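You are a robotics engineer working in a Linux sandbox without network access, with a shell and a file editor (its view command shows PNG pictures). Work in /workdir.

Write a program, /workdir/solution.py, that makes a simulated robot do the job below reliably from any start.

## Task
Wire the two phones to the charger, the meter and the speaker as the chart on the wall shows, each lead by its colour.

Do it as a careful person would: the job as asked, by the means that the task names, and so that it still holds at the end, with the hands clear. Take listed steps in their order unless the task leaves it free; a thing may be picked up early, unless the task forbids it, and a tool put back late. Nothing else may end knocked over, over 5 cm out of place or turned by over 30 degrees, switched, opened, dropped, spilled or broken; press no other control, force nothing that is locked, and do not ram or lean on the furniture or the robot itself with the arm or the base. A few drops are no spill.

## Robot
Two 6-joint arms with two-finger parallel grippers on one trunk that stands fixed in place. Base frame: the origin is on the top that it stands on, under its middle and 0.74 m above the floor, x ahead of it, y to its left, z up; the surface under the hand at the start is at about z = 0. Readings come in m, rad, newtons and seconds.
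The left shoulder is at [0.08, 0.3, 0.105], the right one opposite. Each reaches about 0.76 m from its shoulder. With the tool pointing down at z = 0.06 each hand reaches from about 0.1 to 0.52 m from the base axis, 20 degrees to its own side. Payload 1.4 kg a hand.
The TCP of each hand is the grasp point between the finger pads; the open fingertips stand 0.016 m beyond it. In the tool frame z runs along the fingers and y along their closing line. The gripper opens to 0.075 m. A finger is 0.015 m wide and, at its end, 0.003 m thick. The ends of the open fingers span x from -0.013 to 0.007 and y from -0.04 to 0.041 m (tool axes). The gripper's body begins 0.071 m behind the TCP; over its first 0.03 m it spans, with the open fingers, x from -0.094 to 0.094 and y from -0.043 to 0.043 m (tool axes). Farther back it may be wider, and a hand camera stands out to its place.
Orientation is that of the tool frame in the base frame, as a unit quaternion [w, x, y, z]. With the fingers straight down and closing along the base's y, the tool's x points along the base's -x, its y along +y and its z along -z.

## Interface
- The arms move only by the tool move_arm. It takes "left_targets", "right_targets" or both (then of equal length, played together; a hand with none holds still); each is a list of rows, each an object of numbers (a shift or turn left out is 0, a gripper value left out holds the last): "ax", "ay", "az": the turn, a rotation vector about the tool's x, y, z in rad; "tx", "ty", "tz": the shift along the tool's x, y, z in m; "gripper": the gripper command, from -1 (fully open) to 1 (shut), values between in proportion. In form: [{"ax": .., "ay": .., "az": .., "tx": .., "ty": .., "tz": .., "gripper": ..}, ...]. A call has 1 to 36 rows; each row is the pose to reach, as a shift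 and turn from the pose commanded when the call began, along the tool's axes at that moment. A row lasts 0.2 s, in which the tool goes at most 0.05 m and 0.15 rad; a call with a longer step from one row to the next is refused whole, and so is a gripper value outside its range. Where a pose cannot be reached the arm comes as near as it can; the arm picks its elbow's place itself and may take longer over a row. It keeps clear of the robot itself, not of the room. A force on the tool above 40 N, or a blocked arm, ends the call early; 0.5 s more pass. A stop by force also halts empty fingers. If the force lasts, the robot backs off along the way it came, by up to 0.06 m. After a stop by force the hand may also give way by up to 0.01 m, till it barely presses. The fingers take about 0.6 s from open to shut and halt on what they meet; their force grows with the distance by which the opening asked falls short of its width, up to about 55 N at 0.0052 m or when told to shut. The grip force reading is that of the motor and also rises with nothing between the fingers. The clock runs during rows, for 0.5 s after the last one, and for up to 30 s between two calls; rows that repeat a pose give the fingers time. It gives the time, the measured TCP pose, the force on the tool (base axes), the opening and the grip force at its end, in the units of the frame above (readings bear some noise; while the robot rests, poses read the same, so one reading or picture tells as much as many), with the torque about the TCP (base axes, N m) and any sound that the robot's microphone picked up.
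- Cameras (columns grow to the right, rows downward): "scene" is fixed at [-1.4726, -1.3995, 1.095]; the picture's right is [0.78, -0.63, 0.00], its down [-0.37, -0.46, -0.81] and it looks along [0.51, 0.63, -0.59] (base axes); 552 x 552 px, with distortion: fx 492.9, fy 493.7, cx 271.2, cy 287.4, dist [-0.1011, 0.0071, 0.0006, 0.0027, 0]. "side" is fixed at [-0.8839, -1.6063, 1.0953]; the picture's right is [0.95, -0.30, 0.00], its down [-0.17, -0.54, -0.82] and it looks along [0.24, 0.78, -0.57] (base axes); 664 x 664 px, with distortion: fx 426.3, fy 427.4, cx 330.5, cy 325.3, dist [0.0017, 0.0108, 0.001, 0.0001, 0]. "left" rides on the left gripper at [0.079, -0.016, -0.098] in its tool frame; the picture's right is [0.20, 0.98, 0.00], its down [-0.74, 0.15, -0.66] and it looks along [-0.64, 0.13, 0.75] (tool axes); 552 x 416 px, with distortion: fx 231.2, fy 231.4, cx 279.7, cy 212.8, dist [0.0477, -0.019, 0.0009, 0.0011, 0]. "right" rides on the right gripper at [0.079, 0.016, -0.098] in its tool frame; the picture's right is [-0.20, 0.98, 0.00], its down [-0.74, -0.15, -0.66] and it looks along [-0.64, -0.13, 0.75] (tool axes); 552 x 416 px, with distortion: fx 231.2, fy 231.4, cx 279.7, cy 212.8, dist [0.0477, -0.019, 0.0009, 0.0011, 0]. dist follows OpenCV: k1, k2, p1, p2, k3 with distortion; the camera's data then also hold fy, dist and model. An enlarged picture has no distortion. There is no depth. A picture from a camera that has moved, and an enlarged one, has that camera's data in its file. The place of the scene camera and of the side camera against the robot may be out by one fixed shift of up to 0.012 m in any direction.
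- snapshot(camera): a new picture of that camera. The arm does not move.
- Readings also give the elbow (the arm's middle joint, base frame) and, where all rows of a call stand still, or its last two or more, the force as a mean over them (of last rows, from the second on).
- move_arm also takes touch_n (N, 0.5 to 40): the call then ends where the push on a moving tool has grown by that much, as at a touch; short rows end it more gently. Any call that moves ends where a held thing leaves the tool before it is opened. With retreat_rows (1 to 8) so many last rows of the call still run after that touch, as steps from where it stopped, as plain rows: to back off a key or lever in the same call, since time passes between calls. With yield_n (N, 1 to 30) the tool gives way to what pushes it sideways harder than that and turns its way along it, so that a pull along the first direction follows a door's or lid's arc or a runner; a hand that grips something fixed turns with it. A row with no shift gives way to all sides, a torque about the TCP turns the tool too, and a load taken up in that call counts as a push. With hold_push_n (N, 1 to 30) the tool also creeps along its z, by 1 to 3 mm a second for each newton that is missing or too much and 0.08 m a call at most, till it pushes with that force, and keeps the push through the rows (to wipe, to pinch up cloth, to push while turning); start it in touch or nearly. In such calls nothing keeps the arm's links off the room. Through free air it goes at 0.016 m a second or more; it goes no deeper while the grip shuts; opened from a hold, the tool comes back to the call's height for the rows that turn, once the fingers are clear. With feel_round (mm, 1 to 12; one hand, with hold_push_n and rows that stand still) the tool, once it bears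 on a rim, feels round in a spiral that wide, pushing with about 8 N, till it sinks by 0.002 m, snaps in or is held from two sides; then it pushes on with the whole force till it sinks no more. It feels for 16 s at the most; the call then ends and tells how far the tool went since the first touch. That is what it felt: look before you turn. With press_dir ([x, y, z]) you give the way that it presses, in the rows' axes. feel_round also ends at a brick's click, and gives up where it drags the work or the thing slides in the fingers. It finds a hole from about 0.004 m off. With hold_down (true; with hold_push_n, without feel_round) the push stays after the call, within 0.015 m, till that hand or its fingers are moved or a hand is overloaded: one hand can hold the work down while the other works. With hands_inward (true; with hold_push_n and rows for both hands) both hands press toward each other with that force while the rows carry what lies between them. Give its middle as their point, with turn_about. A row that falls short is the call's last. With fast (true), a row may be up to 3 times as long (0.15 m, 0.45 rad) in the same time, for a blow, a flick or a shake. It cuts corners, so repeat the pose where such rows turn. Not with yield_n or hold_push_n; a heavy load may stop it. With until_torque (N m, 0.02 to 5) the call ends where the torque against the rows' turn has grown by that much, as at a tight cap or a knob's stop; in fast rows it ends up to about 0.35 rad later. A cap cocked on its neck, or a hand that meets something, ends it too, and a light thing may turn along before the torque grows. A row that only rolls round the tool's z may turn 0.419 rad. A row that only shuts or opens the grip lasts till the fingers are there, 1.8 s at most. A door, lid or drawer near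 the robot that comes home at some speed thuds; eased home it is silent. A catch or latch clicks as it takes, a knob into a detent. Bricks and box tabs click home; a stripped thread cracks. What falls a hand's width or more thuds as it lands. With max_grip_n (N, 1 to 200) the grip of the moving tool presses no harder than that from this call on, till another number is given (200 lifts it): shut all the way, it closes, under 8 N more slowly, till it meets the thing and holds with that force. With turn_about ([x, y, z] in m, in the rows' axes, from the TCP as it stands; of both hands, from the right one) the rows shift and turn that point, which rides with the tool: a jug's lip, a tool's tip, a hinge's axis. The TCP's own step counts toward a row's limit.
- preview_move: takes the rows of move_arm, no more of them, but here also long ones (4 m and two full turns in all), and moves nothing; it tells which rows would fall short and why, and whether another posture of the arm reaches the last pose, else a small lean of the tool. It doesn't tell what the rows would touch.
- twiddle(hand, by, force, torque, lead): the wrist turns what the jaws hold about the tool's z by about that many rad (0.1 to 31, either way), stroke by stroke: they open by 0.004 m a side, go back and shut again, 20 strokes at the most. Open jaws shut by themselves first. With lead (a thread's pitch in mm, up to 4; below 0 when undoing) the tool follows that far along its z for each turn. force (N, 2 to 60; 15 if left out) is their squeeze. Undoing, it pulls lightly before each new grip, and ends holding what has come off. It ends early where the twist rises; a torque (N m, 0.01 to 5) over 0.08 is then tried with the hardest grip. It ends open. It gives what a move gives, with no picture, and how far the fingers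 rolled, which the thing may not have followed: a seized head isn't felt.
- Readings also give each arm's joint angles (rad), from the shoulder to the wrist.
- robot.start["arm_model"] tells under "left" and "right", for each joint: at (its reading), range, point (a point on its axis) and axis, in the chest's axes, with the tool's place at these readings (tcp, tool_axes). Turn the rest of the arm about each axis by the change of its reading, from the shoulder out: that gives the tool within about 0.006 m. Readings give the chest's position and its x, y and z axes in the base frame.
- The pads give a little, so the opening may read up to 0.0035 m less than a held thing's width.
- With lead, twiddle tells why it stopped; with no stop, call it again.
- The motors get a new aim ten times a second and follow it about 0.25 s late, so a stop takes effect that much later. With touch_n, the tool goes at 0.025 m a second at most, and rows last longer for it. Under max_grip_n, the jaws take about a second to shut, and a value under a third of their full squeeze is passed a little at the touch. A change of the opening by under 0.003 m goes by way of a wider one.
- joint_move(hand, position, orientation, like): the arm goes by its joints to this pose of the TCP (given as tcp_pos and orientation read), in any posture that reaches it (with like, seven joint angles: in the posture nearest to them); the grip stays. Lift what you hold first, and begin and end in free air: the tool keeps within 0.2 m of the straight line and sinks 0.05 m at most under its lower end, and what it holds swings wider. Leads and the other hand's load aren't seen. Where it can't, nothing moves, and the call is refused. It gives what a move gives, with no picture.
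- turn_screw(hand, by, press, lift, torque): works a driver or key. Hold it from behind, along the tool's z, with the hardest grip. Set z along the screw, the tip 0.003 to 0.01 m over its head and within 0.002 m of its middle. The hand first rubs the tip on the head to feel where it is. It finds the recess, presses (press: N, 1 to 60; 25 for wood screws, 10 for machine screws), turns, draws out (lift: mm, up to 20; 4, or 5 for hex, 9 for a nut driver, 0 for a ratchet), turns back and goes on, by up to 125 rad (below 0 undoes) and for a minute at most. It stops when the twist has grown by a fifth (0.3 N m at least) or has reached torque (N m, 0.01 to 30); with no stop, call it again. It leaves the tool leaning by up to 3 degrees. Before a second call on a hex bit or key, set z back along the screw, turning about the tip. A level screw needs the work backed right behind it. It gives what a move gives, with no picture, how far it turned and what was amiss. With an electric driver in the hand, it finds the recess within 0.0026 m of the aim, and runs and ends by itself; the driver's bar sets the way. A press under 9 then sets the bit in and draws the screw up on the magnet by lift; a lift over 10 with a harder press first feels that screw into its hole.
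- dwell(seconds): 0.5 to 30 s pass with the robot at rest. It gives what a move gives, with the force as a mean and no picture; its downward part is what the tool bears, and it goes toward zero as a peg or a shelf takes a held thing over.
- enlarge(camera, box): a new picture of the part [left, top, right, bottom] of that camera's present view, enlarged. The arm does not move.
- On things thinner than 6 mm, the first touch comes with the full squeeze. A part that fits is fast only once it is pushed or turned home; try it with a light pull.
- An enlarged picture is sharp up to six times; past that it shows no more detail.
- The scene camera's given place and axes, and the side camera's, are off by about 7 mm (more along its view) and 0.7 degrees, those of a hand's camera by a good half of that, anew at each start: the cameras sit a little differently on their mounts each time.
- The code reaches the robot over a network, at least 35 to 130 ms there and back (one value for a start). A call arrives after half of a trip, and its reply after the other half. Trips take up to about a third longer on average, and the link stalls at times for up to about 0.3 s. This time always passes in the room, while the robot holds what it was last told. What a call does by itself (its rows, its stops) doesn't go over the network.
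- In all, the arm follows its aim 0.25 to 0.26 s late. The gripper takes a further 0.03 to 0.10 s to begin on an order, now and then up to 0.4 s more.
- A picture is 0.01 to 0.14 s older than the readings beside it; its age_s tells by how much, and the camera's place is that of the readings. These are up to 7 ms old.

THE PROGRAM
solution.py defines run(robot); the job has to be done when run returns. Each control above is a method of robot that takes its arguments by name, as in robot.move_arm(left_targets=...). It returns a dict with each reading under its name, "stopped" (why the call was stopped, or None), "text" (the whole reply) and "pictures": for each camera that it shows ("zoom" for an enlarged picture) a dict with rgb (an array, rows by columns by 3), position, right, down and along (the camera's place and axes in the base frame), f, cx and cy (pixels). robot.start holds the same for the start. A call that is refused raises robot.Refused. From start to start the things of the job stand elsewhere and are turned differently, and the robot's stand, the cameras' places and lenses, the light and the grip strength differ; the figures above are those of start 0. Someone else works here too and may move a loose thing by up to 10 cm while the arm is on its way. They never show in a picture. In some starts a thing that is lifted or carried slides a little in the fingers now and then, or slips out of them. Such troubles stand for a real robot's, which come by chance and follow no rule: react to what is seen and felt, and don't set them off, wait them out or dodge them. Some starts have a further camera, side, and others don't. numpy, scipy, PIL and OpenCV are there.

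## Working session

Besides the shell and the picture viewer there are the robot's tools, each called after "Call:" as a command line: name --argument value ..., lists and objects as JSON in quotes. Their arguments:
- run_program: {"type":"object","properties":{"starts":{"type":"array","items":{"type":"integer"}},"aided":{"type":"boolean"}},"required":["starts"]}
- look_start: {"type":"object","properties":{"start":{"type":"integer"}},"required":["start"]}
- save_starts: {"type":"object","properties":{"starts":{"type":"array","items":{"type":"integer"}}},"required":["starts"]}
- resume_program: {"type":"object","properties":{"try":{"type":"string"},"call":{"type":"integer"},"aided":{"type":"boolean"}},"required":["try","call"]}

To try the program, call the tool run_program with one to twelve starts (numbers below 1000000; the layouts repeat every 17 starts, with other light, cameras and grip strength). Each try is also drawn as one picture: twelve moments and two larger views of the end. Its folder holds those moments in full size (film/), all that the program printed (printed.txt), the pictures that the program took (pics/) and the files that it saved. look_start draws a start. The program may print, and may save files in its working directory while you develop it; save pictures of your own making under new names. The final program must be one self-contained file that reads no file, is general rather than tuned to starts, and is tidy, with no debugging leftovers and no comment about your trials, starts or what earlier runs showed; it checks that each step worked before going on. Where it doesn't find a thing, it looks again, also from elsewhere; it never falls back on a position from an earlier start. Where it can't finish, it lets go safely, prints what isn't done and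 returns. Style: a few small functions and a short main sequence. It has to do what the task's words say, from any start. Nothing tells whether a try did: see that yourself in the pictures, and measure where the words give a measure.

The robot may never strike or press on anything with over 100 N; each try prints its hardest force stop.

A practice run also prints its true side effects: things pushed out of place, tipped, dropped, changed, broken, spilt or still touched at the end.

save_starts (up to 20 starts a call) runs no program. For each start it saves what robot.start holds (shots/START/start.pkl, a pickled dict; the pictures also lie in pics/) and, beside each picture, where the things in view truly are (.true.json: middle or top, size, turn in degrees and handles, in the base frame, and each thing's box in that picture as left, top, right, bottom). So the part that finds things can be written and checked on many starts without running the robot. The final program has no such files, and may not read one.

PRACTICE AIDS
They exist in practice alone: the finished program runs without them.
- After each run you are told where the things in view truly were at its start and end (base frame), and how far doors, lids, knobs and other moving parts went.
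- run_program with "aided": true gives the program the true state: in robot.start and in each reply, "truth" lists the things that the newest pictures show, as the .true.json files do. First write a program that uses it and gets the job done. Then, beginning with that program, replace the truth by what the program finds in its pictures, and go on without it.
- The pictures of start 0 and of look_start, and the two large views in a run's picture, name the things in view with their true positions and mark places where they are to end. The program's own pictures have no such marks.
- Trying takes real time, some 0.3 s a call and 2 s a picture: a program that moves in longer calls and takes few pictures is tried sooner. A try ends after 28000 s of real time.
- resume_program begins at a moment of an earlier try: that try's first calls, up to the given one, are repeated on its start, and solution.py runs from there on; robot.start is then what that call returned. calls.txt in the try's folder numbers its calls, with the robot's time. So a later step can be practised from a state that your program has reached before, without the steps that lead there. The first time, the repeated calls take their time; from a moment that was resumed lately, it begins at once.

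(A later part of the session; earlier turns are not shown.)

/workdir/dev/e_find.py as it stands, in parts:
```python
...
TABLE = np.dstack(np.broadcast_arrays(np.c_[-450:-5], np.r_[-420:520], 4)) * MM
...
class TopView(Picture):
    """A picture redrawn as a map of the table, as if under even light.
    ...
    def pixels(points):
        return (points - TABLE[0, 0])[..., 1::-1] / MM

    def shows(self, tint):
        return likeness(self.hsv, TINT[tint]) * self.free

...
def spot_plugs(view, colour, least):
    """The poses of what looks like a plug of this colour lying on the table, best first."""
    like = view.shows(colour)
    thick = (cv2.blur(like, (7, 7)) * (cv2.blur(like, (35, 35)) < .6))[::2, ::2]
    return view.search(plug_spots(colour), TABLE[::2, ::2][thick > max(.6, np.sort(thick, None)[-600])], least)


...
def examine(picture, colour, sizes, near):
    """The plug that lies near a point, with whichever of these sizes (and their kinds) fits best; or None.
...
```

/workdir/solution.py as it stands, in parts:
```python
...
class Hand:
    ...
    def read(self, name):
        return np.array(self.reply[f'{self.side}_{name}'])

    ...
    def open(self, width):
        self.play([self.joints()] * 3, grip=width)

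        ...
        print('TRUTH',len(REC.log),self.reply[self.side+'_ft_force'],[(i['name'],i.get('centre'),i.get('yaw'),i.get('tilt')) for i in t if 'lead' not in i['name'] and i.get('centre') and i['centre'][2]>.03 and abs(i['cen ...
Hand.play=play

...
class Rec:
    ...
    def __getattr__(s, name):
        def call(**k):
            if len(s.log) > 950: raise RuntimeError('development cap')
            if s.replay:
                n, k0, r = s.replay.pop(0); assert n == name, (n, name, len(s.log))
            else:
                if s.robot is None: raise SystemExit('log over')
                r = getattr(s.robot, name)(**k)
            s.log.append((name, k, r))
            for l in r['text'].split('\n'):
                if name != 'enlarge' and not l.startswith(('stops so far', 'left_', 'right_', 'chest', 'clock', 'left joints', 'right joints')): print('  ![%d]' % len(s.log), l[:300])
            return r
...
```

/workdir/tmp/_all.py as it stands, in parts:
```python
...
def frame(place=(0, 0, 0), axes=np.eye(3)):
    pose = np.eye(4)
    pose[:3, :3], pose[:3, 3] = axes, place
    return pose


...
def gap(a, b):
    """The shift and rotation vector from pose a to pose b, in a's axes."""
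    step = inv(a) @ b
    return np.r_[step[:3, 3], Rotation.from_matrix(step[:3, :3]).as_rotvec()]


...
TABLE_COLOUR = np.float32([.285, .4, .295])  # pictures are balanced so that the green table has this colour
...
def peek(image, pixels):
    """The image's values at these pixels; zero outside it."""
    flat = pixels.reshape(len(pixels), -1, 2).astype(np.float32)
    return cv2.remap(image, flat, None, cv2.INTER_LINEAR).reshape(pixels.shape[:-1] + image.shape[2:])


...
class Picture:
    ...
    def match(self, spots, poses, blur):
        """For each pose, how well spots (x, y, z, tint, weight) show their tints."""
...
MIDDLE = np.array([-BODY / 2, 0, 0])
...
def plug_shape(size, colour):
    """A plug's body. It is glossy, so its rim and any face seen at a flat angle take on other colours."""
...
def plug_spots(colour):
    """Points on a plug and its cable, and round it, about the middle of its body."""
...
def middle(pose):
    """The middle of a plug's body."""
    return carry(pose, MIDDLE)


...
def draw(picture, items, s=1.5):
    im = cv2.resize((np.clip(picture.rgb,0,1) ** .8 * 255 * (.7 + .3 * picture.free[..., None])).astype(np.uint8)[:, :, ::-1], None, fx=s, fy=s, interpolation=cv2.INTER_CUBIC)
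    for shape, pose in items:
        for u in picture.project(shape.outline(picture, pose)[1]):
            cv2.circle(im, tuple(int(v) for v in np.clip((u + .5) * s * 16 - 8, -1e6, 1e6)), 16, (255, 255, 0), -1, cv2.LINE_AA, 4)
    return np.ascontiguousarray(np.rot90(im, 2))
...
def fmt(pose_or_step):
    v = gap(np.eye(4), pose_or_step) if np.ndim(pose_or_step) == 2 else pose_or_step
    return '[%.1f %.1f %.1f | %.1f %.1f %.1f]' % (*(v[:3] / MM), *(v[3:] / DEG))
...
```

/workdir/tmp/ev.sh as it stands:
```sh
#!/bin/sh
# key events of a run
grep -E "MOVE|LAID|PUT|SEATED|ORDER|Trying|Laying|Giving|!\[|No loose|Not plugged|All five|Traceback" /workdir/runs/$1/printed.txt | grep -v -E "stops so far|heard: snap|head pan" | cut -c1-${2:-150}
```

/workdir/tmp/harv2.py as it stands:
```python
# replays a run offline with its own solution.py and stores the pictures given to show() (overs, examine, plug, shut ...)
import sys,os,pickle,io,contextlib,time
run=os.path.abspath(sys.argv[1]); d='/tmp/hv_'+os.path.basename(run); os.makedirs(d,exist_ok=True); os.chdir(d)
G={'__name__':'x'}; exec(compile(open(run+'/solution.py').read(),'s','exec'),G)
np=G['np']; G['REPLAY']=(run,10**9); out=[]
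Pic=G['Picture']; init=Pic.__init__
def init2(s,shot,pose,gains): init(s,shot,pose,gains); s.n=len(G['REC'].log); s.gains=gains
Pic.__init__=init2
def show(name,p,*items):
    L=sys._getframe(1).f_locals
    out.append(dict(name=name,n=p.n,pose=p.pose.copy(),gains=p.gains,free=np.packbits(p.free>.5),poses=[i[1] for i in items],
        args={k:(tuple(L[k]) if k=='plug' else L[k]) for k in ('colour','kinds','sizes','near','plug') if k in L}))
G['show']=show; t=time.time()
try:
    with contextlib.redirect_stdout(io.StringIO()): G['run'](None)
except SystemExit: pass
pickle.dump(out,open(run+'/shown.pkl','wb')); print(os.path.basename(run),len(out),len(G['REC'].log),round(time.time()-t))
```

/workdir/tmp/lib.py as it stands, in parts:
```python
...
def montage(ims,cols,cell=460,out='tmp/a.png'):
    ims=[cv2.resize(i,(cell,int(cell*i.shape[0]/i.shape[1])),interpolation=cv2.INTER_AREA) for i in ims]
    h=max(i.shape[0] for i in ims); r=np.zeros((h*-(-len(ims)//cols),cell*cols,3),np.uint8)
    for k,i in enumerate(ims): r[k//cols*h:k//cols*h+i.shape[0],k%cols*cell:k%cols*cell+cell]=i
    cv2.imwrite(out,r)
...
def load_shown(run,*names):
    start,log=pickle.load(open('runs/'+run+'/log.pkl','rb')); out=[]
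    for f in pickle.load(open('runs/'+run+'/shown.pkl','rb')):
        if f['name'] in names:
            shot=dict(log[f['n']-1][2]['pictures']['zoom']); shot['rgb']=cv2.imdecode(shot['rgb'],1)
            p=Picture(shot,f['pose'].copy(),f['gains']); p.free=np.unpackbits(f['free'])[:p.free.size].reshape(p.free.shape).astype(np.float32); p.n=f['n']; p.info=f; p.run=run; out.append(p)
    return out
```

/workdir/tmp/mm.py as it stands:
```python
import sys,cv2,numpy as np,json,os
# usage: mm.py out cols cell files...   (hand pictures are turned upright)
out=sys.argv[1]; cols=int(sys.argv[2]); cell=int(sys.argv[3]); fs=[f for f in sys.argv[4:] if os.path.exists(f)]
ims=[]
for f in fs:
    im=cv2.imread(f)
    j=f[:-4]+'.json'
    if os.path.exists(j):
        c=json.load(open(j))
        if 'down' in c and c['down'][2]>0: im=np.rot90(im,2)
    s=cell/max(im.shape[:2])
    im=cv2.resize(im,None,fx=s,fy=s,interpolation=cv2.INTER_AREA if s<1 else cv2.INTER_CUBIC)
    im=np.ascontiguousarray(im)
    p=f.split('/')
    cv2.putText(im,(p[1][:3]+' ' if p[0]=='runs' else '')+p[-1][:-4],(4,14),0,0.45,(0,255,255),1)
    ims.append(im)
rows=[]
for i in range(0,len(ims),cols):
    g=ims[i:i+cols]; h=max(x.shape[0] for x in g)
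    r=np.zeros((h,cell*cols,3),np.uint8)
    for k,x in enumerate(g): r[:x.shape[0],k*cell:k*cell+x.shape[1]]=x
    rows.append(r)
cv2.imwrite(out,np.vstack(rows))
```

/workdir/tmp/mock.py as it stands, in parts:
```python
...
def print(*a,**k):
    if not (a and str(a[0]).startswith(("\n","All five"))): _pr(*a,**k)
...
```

```bash
cd /workdir; grep -h TRUTH runs/034_start67/printed.txt | sed "s/[',()]//g" | awk 'NR%5==1||NR%5==2||NR%5==0' | cut -c1-170;  grep -h TRUTH runs/034_start49/printed.txt | sed "s/[',()]//g" | awk 'NR%5==2' | cut -c1-170; sh tmp/ev.sh 034_start49 | grep -v -E "LAID|ORDER"; sh tmp/ev.sh 034_start67 | grep -v -E "^\[[0-9]+\] (MOVE|LAID|PUT|SEATED|ORDER)"; grep -c "examine black" runs/034_start49/printed.txt
```

```text
TRUTH 86 [-8.6 1.3 -3.3] [black plug [0.454 0.205 0.046] -90.0 89 test speaker [0.5 0.225 0.066] -90.0 0]
TRUTH 88 [-14.9 0.4 -0.8] [black plug [0.454 0.205 0.046] -90.0 89 test speaker [0.5 0.225 0.066] -90.0 0]
TRUTH 91 [-0.3 1.1 -0.8] [black plug [0.454 0.205 0.046] -90.0 89 test speaker [0.499 0.225 0.066] -90.0 0]
TRUTH 134 [-7.9 -0.7 0.0] [black plug [0.454 0.147 0.039] -90.0 89 white phone [0.532 0.128 0.038] -90.0 1]
TRUTH 136 [-14.6 0.2 0.8] [black plug [0.454 0.147 0.038] -90.0 89 white phone [0.532 0.128 0.038] -90.0 0]
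TRUTH 139 [-0.4 1.2 -0.8] [black plug [0.454 0.147 0.038] -90.0 89]
TRUTH 195 [-10.3 -1.0 0.0] [purple plug [0.452 -0.136 0.047] -90.0 90 charge meter [0.495 -0.116 0.052] -90.0 0]
TRUTH 197 [-15.2 -1.1 -0.8] [purple plug [0.452 -0.136 0.046] -90.0 89 charge meter [0.495 -0.116 0.052] -90.0 0]
TRUTH 200 [-0.1 0.2 -1.1] [purple plug [0.452 -0.136 0.046] -90.0 90 charge meter [0.494 -0.116 0.052] -90.0 0]
TRUTH 229 [-10.4 0.2 -0.2] [purple plug [0.45 -0.213 0.038] -91.0 89 pink phone [0.532 -0.213 0.038] -90.0 0]
TRUTH 231 [-14.5 0.5 0.6] [purple plug [0.45 -0.213 0.038] -90.0 89 pink phone [0.532 -0.213 0.038] -90.0 0]
TRUTH 234 [-0.5 -0.1 -0.9] [purple plug [0.45 -0.213 0.038] -90.0 90 pink phone [0.532 -0.213 0.038] -90.0 0]
TRUTH 316 [-12.6 0.3 -1.9] [red plug [0.452 0.245 0.046] -90.0 89 test speaker [0.5 0.225 0.066] -90.0 0]
TRUTH 318 [-15.5 1.0 0.6] [red plug [0.452 0.245 0.046] -90.0 89 test speaker [0.5 0.225 0.066] -90.0 0]
TRUTH 321 [0.4 0.6 -0.4] [red plug [0.452 0.245 0.046] -90.0 90 test speaker [0.499 0.225 0.066] -90.0 0]
TRUTH 346 [-8.4 -0.4 -2.0] [red plug [0.452 0.052 0.046] -89.0 90 bench charger [0.509 0.01 0.052] -90.0 0]
TRUTH 348 [-13.8 0.9 0.2] [red plug [0.452 0.052 0.046] -90.0 89 bench charger [0.51 0.01 0.052] -90.0 0]
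TRUTH 351 [0.3 0.0 0.0] [red plug [0.452 0.052 0.046] -90.0 89 bench charger [0.509 0.01 0.052] -90.0 0]
TRUTH 404 [-9.6 0.3 0.7] [blue plug [0.45 0.12 0.038] -89.0 89 white phone [0.532 0.128 0.038] -90.0 0]
TRUTH 406 [-16.1 1.5 0.3] [blue plug [0.45 0.12 0.038] -90.0 89 white phone [0.532 0.128 0.038] -90.0 0]
TRUTH 409 [0.4 0.1 0.1] [blue plug [0.45 0.12 0.038] -90.0 89 white phone [0.532 0.128 0.038] -90.0 0]
TRUTH 438 [-9.7 1.0 0.0] [blue plug [0.452 0.01 0.046] -90.0 90 bench charger [0.51 0.01 0.052] -90.0 0]
TRUTH 440 [-15.9 1.5 1.2] [blue plug [0.452 0.01 0.046] -90.0 89 bench charger [0.51 0.01 0.052] -90.0 0]
TRUTH 443 [0.1 0.2 -0.3] [blue plug [0.452 0.01 0.046] -90.0 90 bench charger [0.509 0.01 0.052] -90.0 0]
TRUTH 500 [-9.6 0.5 0.0] [orange plug [0.452 -0.032 0.046] -90.0 90 bench charger [0.509 0.01 0.052] -90.0 0]
TRUTH 502 [-15.0 1.8 1.1] [orange plug [0.452 -0.032 0.046] -90.0 89 bench charger [0.51 0.01 0.052] -90.0 0]
TRUTH 505 [0.0 0.5 -0.7] [orange plug [0.452 -0.032 0.046] -90.0 90 bench charger [0.509 0.01 0.052] -90.0 0]
TRUTH 535 [-9.8 -0.7 -0.1] [orange plug [0.45 -0.096 0.046] -90.0 90 charge meter [0.495 -0.116 0.052] -90.0 0]
TRUTH 537 [-15.2 -1.0 0.5] [orange plug [0.45 -0.096 0.046] -90.0 89 charge meter [0.495 -0.116 0.052] -90.0 0]
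TRUTH 540 [-0.4 -0.4 -0.8] [orange plug [0.45 -0.096 0.046] -90.0 90 charge meter [0.494 -0.116 0.052] -90.0 0]
TRUTH 255 [-13.2 -0.1 1.6] [black plug [0.454 0.155 0.046] -90.0 89 test speaker [0.5 0.175 0.066] -90.0 0]
TRUTH 285 [-15.1 -0.4 -0.3] [black plug [0.454 0.097 0.038] -90.0 89 white phone [0.532 0.078 0.038] -90.0 0]
TRUTH 349 [-16.2 0.8 3.5] [red plug [0.452 0.195 0.046] -90.0 89 test speaker [0.5 0.175 0.066] -90.0 0]
TRUTH 379 [-13.5 0.5 0.7] [red plug [0.452 0.002 0.046] -90.0 89 bench charger [0.51 -0.04 0.052] -90.0 0]
TRUTH 436 [-15.1 -2.0 -0.2] [blue plug [0.45 0.07 0.038] -90.0 88 white phone [0.532 0.078 0.038] -90.0 0]
TRUTH 472 [-13.9 -1.7 0.5] [blue plug [0.452 -0.04 0.046] -90.0 89 bench charger [0.51 -0.04 0.052] -90.0 0]
TRUTH 538 [-14.1 -0.5 -0.7] [purple plug [0.452 -0.185 0.047] -91.0 89 charge meter [0.495 -0.166 0.052] -90.0 0]
TRUTH 576 [-12.7 -0.2 0.9] [purple plug [0.45 -0.263 0.038] -90.0 89 pink phone [0.532 -0.263 0.038] -90.0 0]
TRUTH 639 [-13.2 -0.7 1.3] [orange plug [0.452 -0.082 0.046] -90.0 90 bench charger [0.51 -0.04 0.052] -90.0 0]
TRUTH 677 [-14.4 -1.2 0.0] [orange plug [0.45 -0.146 0.046] -90.0 89 charge meter [0.495 -0.166 0.052] -90.0 0]
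[43] MOVE orange meter IN (13, 8) [-80.9 38.2 3.7 | -0.1 0.7 -21.0] False left 22 0 cost 0.92 [-100.  310.] 59.8
[54] PUT [-120.  310.    4.] 0 0.0
[103] MOVE black speaker AUX (10, 10) [-92.5 231.7 5.2 | 1.0 -0.1 70.3] False left 22 0 cost 0.96 [  0. 155.] 135.6
Trying again: one black plug is no longer where it was
[153] MOVE black speaker AUX (10, 10) [-90.4 232.0 3.8 | -1.8 5.3 66.1] False left 22 0 cost 3.46 [  0. 155.] 179.3
Trying again: one black plug is no longer where it was
[187] MOVE black speaker AUX (4, 4) [-104.5 193.3 2.0 | 0.0 0.0 60.0] False left 5 0 cost 2.34 None 215.6
[193] PUT [-120.  220.    4.] 40 0.004
[206] MOVE black speaker AUX (10, 10) [-105.4 230.3 4.8 | -0.0 -1.6 34.9] False left 22 0 cost 0.96 [  0. 155.] 235.5
[217] PUT [-120.  150.    4.] 0 0.0
[225] MOVE black speaker AUX (10, 10) [-107.5 151.9 5.3 | -3.2 -0.4 -7.7] True left 40 0 cost 0.03 None 271.6
[256] SEATED speaker AUX
[261] MOVE black white phone jack (10, 10) [-95.5 60.4 5.1 | 0.9 -2.2 -35.2] True left 40 0 cost 0.03 None 313.8
[286] SEATED white phone jack
[299] MOVE red charger 5 V (11, 11) [-97.2 -84.8 4.5 | 0.4 1.8 -10.6] False left 22 0 cost 1.07 [0. 2.] 356.8
[311] PUT [-90.   0.   4.] 0 0.057
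[319] MOVE red speaker 5 V (11, 11) [-99.5 22.3 4.4 | 0.4 0.9 5.7] True left 40 0 cost 0.03 None 408.1
[350] SEATED speaker 5 V
[355] MOVE red charger 5 V (11, 11) [-73.8 4.7 4.5 | 0.4 -0.3 -49.8] True left 40 0 cost 0.03 None 451.4
[380] SEATED charger 5 V
[393] MOVE blue charger 1 (16, 9) [-78.4 -314.1 4.0 | -0.1 1.2 -30.4] False right 22 0 cost 1.09 [  0. -40.] 500.6
[404] PUT [-120.  -70.    4.] 0 0.0
[412] MOVE blue white phone USB (13, 8) [-131.4 12.2 2.5 | -2.2 0.9 30.0] True right 40 0 cost -0.03 None 537.7
[437] SEATED white phone USB
[442] MOVE blue charger 1 (16, 9) [-94.7 -73.1 3.6 | 1.8 1.0 -42.1] True right 40 0 cost -0.00 None 574.2
[473] SEATED charger 1
[487] MOVE purple pink phone USB (13, 8) [-58.1 -180.1 3.6 | -0.9 0.7 15.0] False right 22 0 cost 0.93 [   0. -263.] 631.9
[498] PUT [-120. -270.    4.] 0 0.0
[506] MOVE purple meter OUT (16, 9) [-102.7 -210.2 4.1 | -0.5 1.4 15.9] True right 40 0 cost -0.00 None 669.2
[539] SEATED meter OUT
[544] MOVE purple pink phone USB (13, 8) [-82.7 -287.0 2.8 | 1.5 -0.0 -31.7] True right 40 0 cost 0.03 None 714.2
[577] SEATED pink phone USB
[591] MOVE orange charger 2 (16, 9) [-113.6 365.6 5.2 | 0.2 1.4 14.7] False left 22 0 cost 1.64 [  0. -82.] 771.0
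[602] PUT [-120.  -80.    4.] 0 0.024
[611] MOVE orange charger 2 (16, 9) [-105.2 -79.7 3.2 | 0.4 0.4 -8.3] True right 40 0 cost -0.00 None 813.4
[640] SEATED charger 2
[645] MOVE orange meter IN (13, 8) [-93.7 -172.5 3.6 | 1.1 0.6 -36.4] True right 40 0 cost 0.03 None 852.4
[678] SEATED meter IN
All five leads are plugged in.
All five leads are plugged in.
93
```

```bash
cd /workdir && cp runs/034_start49/solution.py tmp/sol49.py && python3 - <<'EOF'
s=open('/workdir/runs/034_start49/solution.py').read()
open('/workdir/runs/034_start49/solution.py','w').write(s.replace('Hand.play=play','').replace("if len(s.log) > 950: raise RuntimeError('development cap')","if len(s.log) > 290: raise SystemExit"))
EOF
python3 tmp/harv2.py runs/034_start49; awk '/^\[6[0-9]\] ORDER/,/^\[153\] MOVE/' runs/034_start49/printed.txt | grep -v shelf | cut -c1-120 | head -60; python3 tmp/mm.py tmp/a.png 5 278 $(ls runs/034_start49/d*.jpg | sed -n '13,47p')
```

```text
034_start49 120 291 27
[65] ORDER black {'black': [], 'blue': ['red'], 'orange': ['purple', 'red'], 'purple': ['blue'], 'red': []}
[70]   examine black (10, 10) 0 0 [-89.7 238.9 5.4 | 3.3 1.4 70.6] 0.52
[70]   examine black (10, 10) 0 22 [-86.7 233.7 7.3 | -16.6 9.0 62.4] 0.51
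[70]   examine black (10, 10) 30 5 [-92.1 241.5 11.0 | 29.6 15.8 72.2] 0.48
[70]   examine black (10, 10) -30 5 [-87.3 238.6 6.5 | -29.2 -11.4 70.6] 0.51
[76]   examine black (10, 10) 0 0 [-98.0 209.8 6.7 | 0.2 -4.2 79.3] 0.28
[76]   examine black (10, 10) 0 22 [-95.7 211.7 3.7 | -19.9 21.0 59.9] 0.31
[76]   examine black (10, 10) 30 5 [-98.5 209.9 6.6 | 30.6 27.7 74.7] 0.3
[76]   examine black (10, 10) -30 5 [-97.9 208.8 3.5 | -26.4 -1.4 67.2] 0.39
[85]   examine black (10, 10) 0 0 [-320.3 398.3 3.2 | 11.1 -10.0 -87.4] 0.46
[85]   examine black (10, 10) 0 22 [-320.3 400.9 3.2 | 28.3 3.7 -82.9] 0.45
[85]   examine black (10, 10) 30 5 [-321.7 403.6 7.6 | 15.2 -14.3 -87.2] 0.49
[85]   examine black (10, 10) -30 5 [-321.8 400.1 4.0 | -16.3 28.4 -80.7] 0.42
[86]   examine black (10, 10) 0 0 [-56.6 154.4 6.8 | 2.3 -6.1 162.7] 0.5
[86]   examine black (10, 10) 0 22 [-58.6 154.8 6.6 | -30.2 -4.4 159.0] 0.54
[86]   examine black (10, 10) 30 5 [-59.4 151.5 7.6 | 6.9 -40.5 -171.5] 0.42
[86]   examine black (10, 10) -30 5 [-58.6 152.8 7.3 | 12.3 42.0 -173.7] 0.48
[90]   examine black (10, 10) 0 0 [-49.0 155.0 6.7 | 2.5 -6.7 53.9] 0.35
[90]   examine black (10, 10) 0 22 [-50.0 149.2 7.6 | -10.1 15.5 51.4] 0.19
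[90]   examine black (10, 10) 30 5 [-52.0 149.6 9.5 | 27.9 14.8 58.2] 0.21
[90]   examine black (10, 10) -30 5 [-50.2 148.4 8.8 | -28.6 -12.8 53.7] 0.24
[91]   examine black (10, 10) 0 0 [-92.5 210.6 7.2 | 2.8 -4.7 63.5] 0.24
[91]   examine black (10, 10) 0 22 [-99.7 210.9 8.7 | -5.9 12.8 67.3] 0.29
[91]   examine black (10, 10) 30 5 [-98.2 210.8 6.6 | 29.4 24.9 65.9] 0.32
[91]   examine black (10, 10) -30 5 [-96.0 216.3 4.0 | -31.6 -6.9 64.8] 0.31
[94]   examine black (10, 10) 0 0 [-86.2 240.5 6.3 | 1.6 -3.5 71.8] 0.4
[94]   examine black (10, 10) 0 22 [-87.0 238.5 6.0 | -13.9 14.5 62.9] 0.49
[94]   examine black (10, 10) 30 5 [-82.9 242.4 6.3 | 30.0 22.6 62.7] 0.32
[94]   examine black (10, 10) -30 5 [-85.6 240.0 7.0 | -19.6 -11.6 69.3] 0.51
[100]   examine black (10, 10) 0 0 [-85.1 223.2 4.3 | 2.1 1.0 55.9] 0.18
[100]   examine black (10, 10) 0 22 [-87.8 221.0 5.4 | -8.9 21.2 48.2] 0.25
[100]   examine black (10, 10) 30 5 [-84.8 225.7 3.6 | 21.2 25.5 54.6] 0.45
[100]   examine black (10, 10) -30 5 [-85.9 224.7 4.2 | -35.3 -4.1 59.4] 0.4
[103]   examine black (10, 10) 0 0 [-92.5 231.7 5.2 | 1.0 -0.1 70.3] 1.0
[103]   side black [-92.5 231.7 5.2 | 1.0 -0.1 70.3] 112 242
[103]   side black [-120.6 164.0 2.0 | 0.0 0.0 50.0] 116 226
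[103]   side black [-108.5 186.3 2.0 | 0.0 0.0 60.0] 116 226
[103] MOVE black speaker AUX (10, 10) [-92.5 231.7 5.2 | 1.0 -0.1 70.3] False left 22 0 cost 0.96 [  0. 155.] 135.6
[105]   examine black (10, 10) 0 0 [-90.6 238.3 6.6 | 3.3 1.0 70.3] 0.57
[105]   examine black (10, 10) 0 22 [-86.1 239.1 4.8 | -8.3 17.1 60.9] 0.32
[105]   examine black (10, 10) 30 5 [-87.7 238.2 8.5 | 21.7 15.3 62.8] 0.27
[105]   examine black (10, 10) -30 5 [-89.1 239.5 6.2 | -29.6 -18.0 69.2] 0.62
Trying again: one black plug is no longer where it was
[121]   examine black (10, 10) 0 0 [-46.9 162.1 7.0 | -1.6 -2.2 64.7] 0.41
[121]   examine black (10, 10) 0 22 [-50.0 149.5 7.6 | -6.5 16.7 53.2] 0.24
[121]   examine black (10, 10) 30 5 [-48.2 147.8 5.2 | 34.5 25.0 44.9] 0.31
[121]   examine black (10, 10) -30 5 [-43.5 151.4 7.4 | -26.5 -7.2 46.7] 0.25
[124]   examine black (10, 10) 0 0 [-83.0 242.4 4.5 | -8.8 -5.9 70.7] 0.5
[124]   examine black (10, 10) 0 22 [-87.1 238.6 6.1 | -12.8 14.7 62.8] 0.44
[124]   examine black (10, 10) 30 5 [-82.9 242.4 6.0 | 32.6 26.2 61.5] 0.35
[124]   examine black (10, 10) -30 5 [-85.7 240.1 7.3 | -19.4 -12.8 69.6] 0.52
[130]   examine black (10, 10) 0 0 [-322.3 397.3 3.6 | 9.9 -9.5 -87.6] 0.47
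[130]   examine black (10, 10) 0 22 [-322.4 399.9 3.8 | 26.9 5.2 -83.0] 0.45
[130]   examine black (10, 10) 30 5 [-322.9 400.4 6.1 | 17.4 -10.3 -86.7] 0.51
[130]   examine black (10, 10) -30 5 [-324.0 400.0 5.2 | -18.8 27.8 -81.8] 0.4
[134]   examine black (10, 10) 0 0 [-103.6 212.4 5.6 | 2.2 -4.1 63.7] 0.29
[134]   examine black (10, 10) 0 22 [-100.1 210.8 8.7 | -8.4 11.0 68.7] 0.26
[134]   examine black (10, 10) 30 5 [-98.2 210.4 6.0 | 28.2 27.1 65.2] 0.38
[134]   examine black (10, 10) -30 5 [-100.5 211.5 7.2 | -29.4 -16.0 70.7] 0.27
[135]   examine black (10, 10) 0 0 [-48.6 156.4 5.6 | -3.4 1.9 65.4] 0.26
```

View /workdir/tmp/a.png

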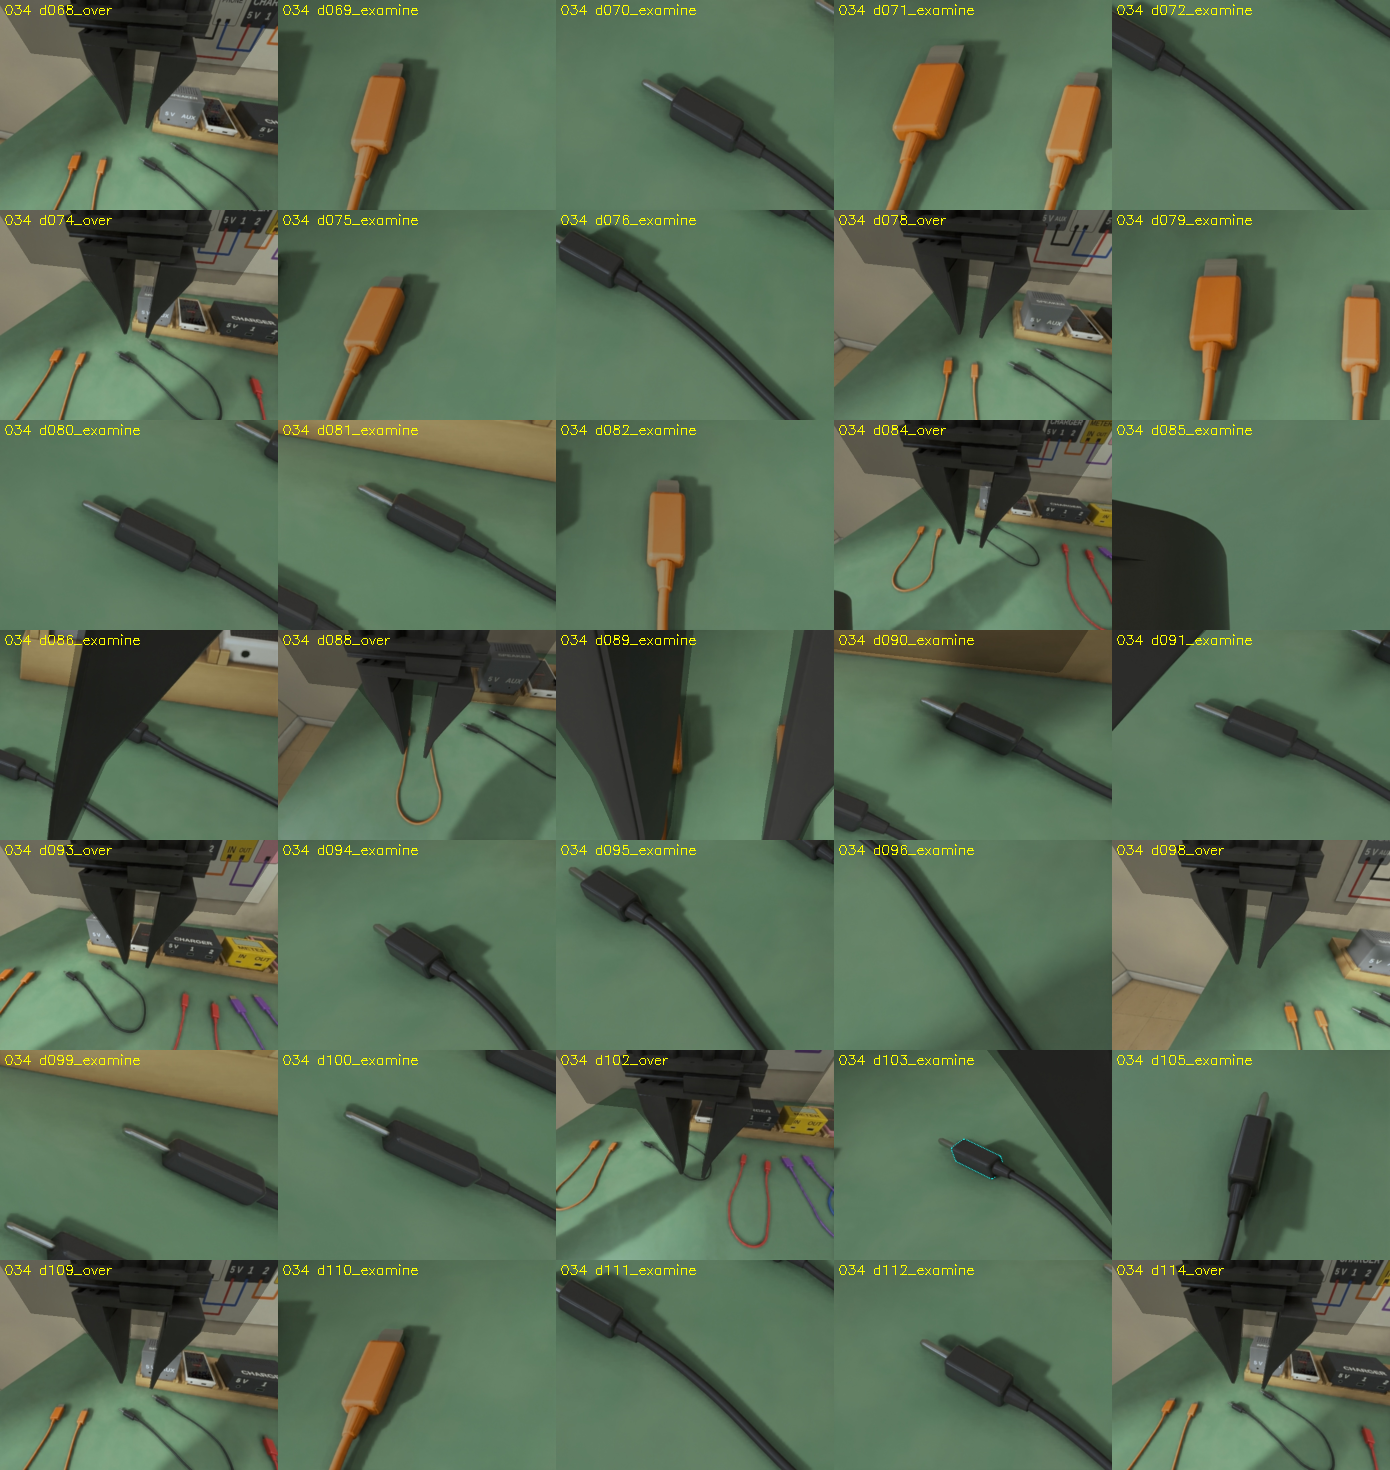

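```bash
cd /workdir && cat > tmp/dark9.py <<'EOF'
exec(open('/workdir/tmp/lib.py').read())
import glob,copy
L=[]
say=lambda*a:L.append(float(a[-1])); show=lambda*a:None
W=[31]
def init(self, picture):
    pixels, self.pose = picture.pixels(TABLE), picture.pose
    self.free = np.float32(peek(picture.free, pixels) > .99)
    rgb = np.where(self.free[..., None], peek(picture.rgb, pixels), TABLE_COLOUR)
    self.hsv = cv2.cvtColor(rgb, cv2.COLOR_RGB2HSV)
    if picture.f > 500:
        self.hsv[..., 2] = np.maximum(self.hsv[..., 2], TABLE_COLOUR[1] * self.shows('green'))
    if picture.f<500 or W[0]<60:
        light = cv2.medianBlur(np.uint8(np.clip(self.hsv[..., 2] * 255, 1, 255)), W[0])
        self.hsv[..., 2] *= TABLE_COLOUR[1] * 255 / light
TopView.__init__=init
ims=[]
for p in load_shown('034_start49','examine'):
    if not 65<p.n<265: continue
    out=[]
    for W[0] in (51,61):
        v=TopView(p); g=spot_plugs(v,'black',.4)
        if not g: out.append(None); continue
        L.clear(); e=examine(p,'black',{(10,10):'jack'},middle(g[0]))
        out.append((round(float(v.match(plug_spots('black'),(g[0]@frame(MIDDLE))[None],.5)[0]),2),list(L),e and fmt(gap(g[0],e.pose))))
    if g:
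        print(p.n,*out)
        if max(L)<.85: 
            ims.append(draw(p,[(plug_shape((10,10),'black'),g[0])]))
            c=TopView.pixels(middle(g[0])).astype(int); m=np.pad(v.shows('black'),300)[c[1]+300-38:c[1]+300+38,c[0]+300-50:c[0]+300+50]
            ims.append(cv2.cvtColor(np.uint8(m*255),8)[::-1,::-1])
montage(ims[:42],6,230)
EOF
python3 tmp/dark9.py
```

```text
70 (1.0, [1.0], '[1.1 0.3 1.0 | 3.7 0.8 -0.3]') (1.0, [1.0], '[1.1 0.3 1.0 | 3.7 0.8 -0.3]')
72 (0.75, [1.0], '[3.0 1.1 1.1 | 3.2 1.4 -0.5]') (0.75, [1.0], '[3.0 1.1 1.1 | 3.2 1.4 -0.5]')
76 (0.81, [1.0], '[0.0 0.5 1.5 | 1.2 1.1 -0.4]') (0.81, [1.0], '[0.0 0.5 1.5 | 1.2 1.1 -0.4]')
80 (0.99, [0.92], '[-0.0 0.9 2.0 | 4.3 -1.0 1.0]') (0.99, [0.92], '[-0.0 0.9 2.0 | 4.3 -1.0 1.0]')
81 (0.99, [0.89], '[-0.1 3.3 2.5 | 5.0 -0.1 2.0]') (0.99, [0.89], '[-0.1 3.3 2.5 | 5.1 -0.1 2.0]')
85 (0.83, [0.14, 0.12, 0.05, 0.16], None) (0.83, [0.14, 0.12, 0.05, 0.16], None)
86 (0.67, [0.38, 0.24, 0.26, 0.42], None) (0.67, [0.38, 0.25, 0.26, 0.44], None)
90 (0.97, [0.87, 0.26, 0.87, 0.78], '[-0.3 3.2 2.5 | 4.8 -1.9 4.7]') (0.97, [0.88], '[-0.3 3.3 2.5 | 4.8 -1.9 4.7]')
91 (0.98, [0.91], '[-0.6 3.3 2.9 | 1.7 -1.0 0.9]') (0.98, [0.91], '[-0.6 3.3 2.9 | 1.7 -1.0 0.9]')
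94 (0.97, [1.0], '[-3.0 0.9 1.2 | 0.1 -0.4 0.4]') (0.97, [1.0], '[-3.0 0.9 1.2 | 0.1 -0.4 0.4]')
95 (0.97, [1.0], '[-3.0 0.9 1.2 | 0.0 -0.2 0.3]') (0.97, [1.0], '[-3.0 0.9 1.2 | 0.0 -0.2 0.3]')
99 (0.84, [0.87, 0.29, 0.86, 0.8], '[-0.1 1.0 2.4 | -3.0 -0.0 -7.7]') (0.84, [0.87, 0.3, 0.86, 0.82], '[-0.1 1.0 2.4 | -3.0 -0.0 -7.7]')
100 (0.98, [0.93], '[3.9 8.1 2.0 | 0.4 -0.1 10.3]') (0.98, [0.93], '[3.9 8.1 2.0 | 0.4 -0.1 10.3]')
103 (0.98, [1.0], '[-1.7 1.2 1.9 | 0.3 -0.2 0.1]') (0.98, [1.0], '[-1.7 1.2 1.9 | 0.3 -0.2 0.1]')
105 (0.94, [0.99], '[-2.3 0.4 1.4 | 0.7 1.9 0.8]') (0.94, [0.99], '[-2.3 0.4 1.4 | 0.7 1.9 0.8]')
111 (0.81, [1.0], '[0.2 0.4 1.4 | 1.2 1.0 -0.2]') (0.81, [1.0], '[0.2 0.4 1.4 | 1.2 1.0 -0.2]')
112 (0.99, [1.0], '[0.2 0.4 1.4 | 1.2 1.2 -0.3]') (0.99, [1.0], '[0.2 0.4 1.4 | 1.2 1.2 -0.3]')
120 (0.99, [0.93], '[0.1 1.0 2.1 | 4.5 -0.9 0.9]') (0.99, [0.93], '[0.1 1.0 2.1 | 4.5 -0.9 0.9]')
121 (0.99, [0.89], '[-0.1 2.5 1.8 | 4.5 1.5 0.4]') (0.99, [0.89], '[-0.1 2.5 1.8 | 4.4 1.5 0.4]')
124 (0.97, [1.0], '[-3.0 0.9 1.2 | 0.1 -0.2 0.2]') (0.97, [1.0], '[-3.0 0.9 1.2 | 0.1 -0.2 0.2]')
125 (0.95, [1.0], '[-2.9 0.9 1.1 | 0.0 -0.2 0.3]') (0.95, [1.0], '[-2.9 0.9 1.1 | 0.0 -0.2 0.3]')
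130 (0.83, [0.14, 0.09, 0.05, 0.16], None) (0.83, [0.14, 0.09, 0.05, 0.16], None)
131 (0.73, [0.03, 0.07, 0.19, 0.07], None) (0.73, [0.03, 0.07, 0.19, 0.3], None)
134 (0.99, [0.91], '[-0.2 1.5 2.6 | 0.8 -0.7 0.8]') (0.99, [0.91], '[-0.2 1.5 2.6 | 0.8 -0.7 0.8]')
135 (0.98, [0.85, 0.3, 0.82, 0.86], '[-0.5 3.7 2.7 | 3.5 -2.7 5.8]') (0.98, [0.85, 0.3, 0.82, 0.86], '[-0.5 3.7 2.7 | 3.4 -2.7 5.8]')
138 (0.97, [1.0], '[-1.1 0.7 1.8 | -0.0 0.0 -0.2]') (0.97, [1.0], '[-1.1 0.7 1.8 | -0.0 0.0 -0.2]')
141 (0.84, [0.84, 0.17, 0.85, 0.83], '[-0.3 0.8 2.3 | -3.7 -0.0 -7.8]') (0.84, [0.84, 0.18, 0.84, 0.83], '[-0.3 0.8 2.2 | -3.7 0.0 -7.8]')
142 (0.97, [0.91], '[3.9 2.7 2.2 | 0.3 -0.3 0.5]') (0.97, [0.91], '[3.9 2.7 2.2 | 0.3 -0.3 0.5]')
149 (0.98, [0.91], '[-0.2 2.4 2.7 | -4.4 -1.0 0.9]') (0.98, [0.91], '[-0.2 2.4 2.7 | -4.4 -1.0 0.9]')
153 (0.93, [1.0], '[-7.0 4.6 1.9 | -0.2 -0.6 10.4]') (0.93, [1.0], '[-7.0 4.6 1.9 | -0.2 -0.6 10.4]')
156 (0.93, [0.99], '[-4.1 0.3 1.2 | 0.7 1.5 0.7]') (0.93, [0.99], '[-4.1 0.3 1.2 | 0.7 1.5 0.7]')
162 (0.81, [1.0], '[0.1 0.4 1.5 | 1.2 1.1 -0.2]') (0.81, [1.0], '[0.1 0.4 1.5 | 1.2 1.1 -0.2]')
163 (0.99, [1.0], '[0.1 0.5 1.6 | 0.9 1.5 -0.4]') (0.99, [1.0], '[0.1 0.5 1.6 | 0.9 1.5 -0.4]')
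167 (0.87, [1.0], '[2.0 1.1 1.7 | 1.0 1.4 -0.5]') (0.87, [1.0], '[2.0 1.1 1.7 | 1.0 1.4 -0.5]')
172 (0.99, [0.9], '[0.1 0.6 1.7 | 4.6 -0.2 0.3]') (0.99, [0.9], '[0.1 0.6 1.7 | 4.6 -0.2 0.3]')
173 (0.99, [0.91], '[-0.1 2.3 1.7 | 6.1 2.0 -0.2]') (0.99, [0.91], '[-0.1 2.3 1.7 | 6.1 2.0 -0.2]')
176 (0.97, [1.0], '[-3.0 0.9 1.0 | -0.0 -0.2 0.3]') (0.97, [1.0], '[-3.0 0.9 1.0 | -0.1 -0.2 0.3]')
177 (0.95, [1.0], '[-3.1 0.9 1.1 | -0.1 -0.2 0.3]') (0.95, [1.0], '[-3.1 0.9 1.1 | -0.1 -0.2 0.3]')
183 (0.98, [0.93], '[1.8 2.6 2.8 | 4.4 -1.3 1.5]') (0.98, [0.93], '[1.8 2.6 2.8 | 4.4 -1.3 1.5]')
184 (0.98, [0.87, 0.31, 0.83, 0.76], '[-0.6 3.4 2.3 | 7.0 -2.0 5.2]') (0.98, [0.87, 0.32, 0.84, 0.76], '[-0.6 3.4 2.3 | 7.0 -2.1 5.2]')
187 (0.97, [1.0], '[-1.3 1.1 2.1 | 0.3 -0.3 0.1]') (0.97, [1.0], '[-1.3 1.1 2.1 | 0.3 -0.3 0.1]')
201 (0.6, [0.42, 0.45, 0.65, 0.6], None) (0.6, [0.6, 0.38, 0.6, 0.65], None)
202 (0.93, [0.99], '[-4.1 2.1 0.8 | -0.5 -1.7 4.9]') (0.93, [0.99], '[-4.1 2.1 0.8 | -0.5 -1.7 4.9]')
206 (0.44, [0.51, 0.55, 0.42, 0.42], None) (0.44, [0.51, 0.55, 0.41, 0.39], None)
208 (0.92, [1.0], '[-5.0 -1.2 0.9 | 0.8 1.6 -5.2]') (0.92, [1.0], '[-5.0 -1.2 0.9 | 0.8 1.6 -5.2]')
224 (0.9, [0.94], '[-4.3 -0.6 1.3 | -3.2 -0.6 2.3]') (0.9, [0.94], '[-4.3 -0.6 1.3 | -3.2 -0.6 2.3]')
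225 (0.98, [0.99], '[-4.3 -0.3 2.0 | 0.4 -0.2 1.1]') (0.98, [1.0], '[-4.3 -0.3 2.0 | 0.4 -0.2 1.1]')
227 (0.92, [1.0], '[-4.5 -0.3 0.8 | 0.5 1.7 2.8]') (0.92, [1.0], '[-4.5 -0.3 0.8 | 0.4 1.7 2.8]')
261 (0.95, [0.96], '[-4.6 -1.6 1.1 | 1.4 -1.9 -5.2]') (0.94, [0.96], '[-4.6 -1.6 1.1 | 1.4 -1.9 -5.2]')
263 (0.9, [1.0], '[-2.8 -1.8 0.8 | -0.4 -0.9 -5.1]') (0.9, [1.0], '[-2.8 -1.8 0.8 | -0.4 -0.9 -5.1]')
```

View /workdir/tmp/a.png

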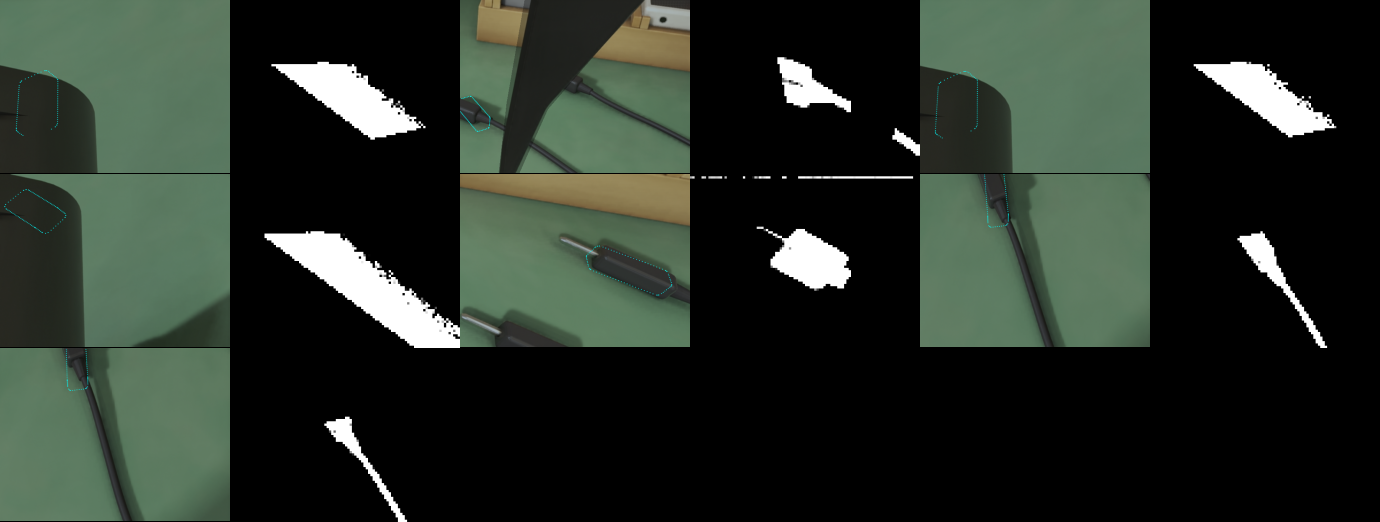

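```bash
cd /workdir && python3 - <<'EOF'
s=open('tmp/dark9.py').read().split('ims=[]')[0]
s+='''
for r in ['034_start49']+[r[5:] for r in sorted(glob.glob('runs/01[6-8]*')) if os.path.exists(r+'/log.pkl')]:
    for p in load_shown(r,'over')[:14 if '49' in r else 2]:
        out=[]
        for W[0] in (31,51,59):
            v=TopView(p); gs=spot_plugs(v,'black',.55)
            out.append(' '.join('%d@%d,%d'%(100*v.match(plug_spots('black'),(x@frame(MIDDLE))[None],.5)[0],*(middle(x)[:2]*100)) for x in gs))
        if any(out): print(r,p.n,' | '.join(out[:2]))
'''
open('tmp/dark10.py','w').write(s)
EOF
python3 tmp/dark10.py
```

```text
034_start49 33 88@-7,17 75@-9,22 59@-13,21 | 99@-7,17 94@-9,22 76@-12,21 74@-10,17 62@-12,16
034_start49 35 82@-7,17 78@-9,23 70@-14,20 59@-20,19 57@-13,15 | 94@-8,17 86@-10,21 81@-13,15 67@-10,16 65@-14,20
034_start49 41 79@-10,22 77@-7,17 76@-13,21 66@-12,15 59@-17,20 | 91@-7,17 87@-9,22 77@-11,21 74@-13,15 69@-9,16
034_start49 60 65@-11,29 | 99@-4,15 97@-9,22 74@-10,19 72@-11,29 72@-12,34
034_start49 62 78@-9,22 65@-11,17 60@-14,12 | 98@-4,16 90@-9,22 80@-9,19 70@-5,13 64@-11,29
034_start49 68 72@-11,29 58@-9,22 56@-12,34 56@-11,17 | 98@-4,16 95@-9,22 75@-11,29 74@-12,34 74@-10,19
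034_start49 74 61@-11,29 56@-11,17 | 97@-4,16 95@-9,22 79@-10,19 72@-11,29 71@-12,34
034_start49 78 65@-12,35 62@-9,22 60@-4,16 60@-11,30 | 99@-4,15 95@-9,22 75@-11,35 69@-10,19 62@-11,30
034_start49 84 55@-32,40 55@-4,15 | 93@-9,21 79@-32,38 70@-34,35 62@-5,14 57@-32,39
034_start49 88 67@-11,35 65@-4,16 63@-9,22 | 99@-9,22 92@-4,15 72@-11,35 63@-10,19
034_start49 93 69@-9,22 65@-11,17 61@-14,13 | 98@-4,15 93@-9,21 74@-10,19 71@-11,29 68@-5,13
034_start49 98 60@-4,16 57@-10,22 | 97@-9,22 61@-4,16 55@-8,22
016_start17 33 98@-9,18 98@-7,23 | 99@-9,18 99@-8,23
016_start17 35 98@-7,23 98@-9,18 | 99@-7,23 99@-9,18
016_start18 33  | 85@-17,19
016_start18 35 95@-18,14 95@-17,19 | 99@-17,19 99@-18,14 55@-21,15
016_start20 33 97@-9,17 80@-8,12 57@-14,10 | 98@-9,17 81@-8,12 67@-14,10 58@-11,16
016_start20 35 98@-9,17 60@-11,16 58@-14,10 | 99@-9,17 63@-14,10 60@-11,16
016_start21 33 94@-18,19 90@-17,14 | 97@-18,19 91@-17,14
016_start21 35 93@-18,19 82@-17,14 | 99@-18,19 84@-17,14
016_start24 33 96@-16,13 84@-17,8 | 97@-16,13 84@-17,8
016_start24 35 97@-17,8 75@-17,14 64@-19,9 | 98@-17,8 77@-17,14 63@-19,9
016_start25 33 96@-7,16 94@-7,21 61@-9,21 58@-10,16 | 99@-7,21 98@-7,16 62@-10,16
016_start25 35 96@-7,21 94@-7,16 58@-10,21 | 99@-7,21 99@-7,16 65@-10,21 61@-10,16
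016_start26 33 90@-11,18 84@-14,22 | 99@-14,22 98@-11,18
016_start26 35 83@-11,18 | 96@-14,23 95@-11,18
016_start27 33 92@-5,24 55@-4,19 | 97@-5,24 89@-5,19
016_start27 35 91@-4,19 89@-5,25 74@-38,11 67@-41,-3 64@-43,-30 | 99@-4,19 92@-5,25 88@-41,-8 87@-41,-20 87@-38,12
016_start29 33 96@-9,17 91@-7,12 63@-9,11 | 98@-9,17 92@-7,12 68@-9,11 60@-12,16
016_start29 35 74@-11,16 66@-32,16 | 77@-11,16 69@-32,16
016_start31 33 98@-7,18 87@-9,23 | 99@-7,18 98@-9,23 62@-9,17
016_start31 35 96@-7,18 81@-9,23 | 99@-7,18 99@-9,23 56@-11,22
016_start32 35 97@-8,17 88@-9,22 | 99@-9,22 99@-8,17 56@-12,21
016_start32 37 97@-8,17 91@-9,22 | 99@-9,22 99@-8,17 59@-12,21
016_start33 33 99@-5,21 98@-8,16 57@-7,22 | 99@-5,21 99@-8,16 60@-7,22
016_start33 35 99@-8,16 96@-5,21 56@-7,22 | 99@-5,21 99@-8,16 68@-7,22 57@-10,17
017_start17 32 82@-8,17 58@-11,18 | 99@-9,18 68@-11,18
017_start25 32 80@-7,16 56@-10,16 | 96@-7,16 75@-9,15
017_start33 32 58@-8,16 | 58@-8,16
018_start13 31 95@-6,20 90@-9,16 | 99@-6,21 98@-9,16 57@-8,22 55@-11,17
018_start13 50 93@-6,16 91@-13,24 | 98@-13,24 98@-6,16 63@-8,16
018_start5 31 95@-9,13 92@-7,18 | 98@-9,13 97@-7,18 56@-11,14
018_start5 50 98@-13,24 97@-6,17 | 99@-6,17 99@-13,24 57@-9,16
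018_start6 31 98@-7,20 88@-7,26 56@-9,21 | 99@-7,20 98@-7,26
018_start6 34 97@-7,20 89@-7,26 59@-9,21 | 99@-7,20 98@-7,26 55@-10,21
018_start9 31 97@-11,18 78@-14,23 | 99@-11,18 98@-14,23 60@-16,21
018_start9 50 96@-6,17 69@-15,24 61@-8,16 | 98@-6,17 98@-15,24 61@-9,16 56@-17,22
```

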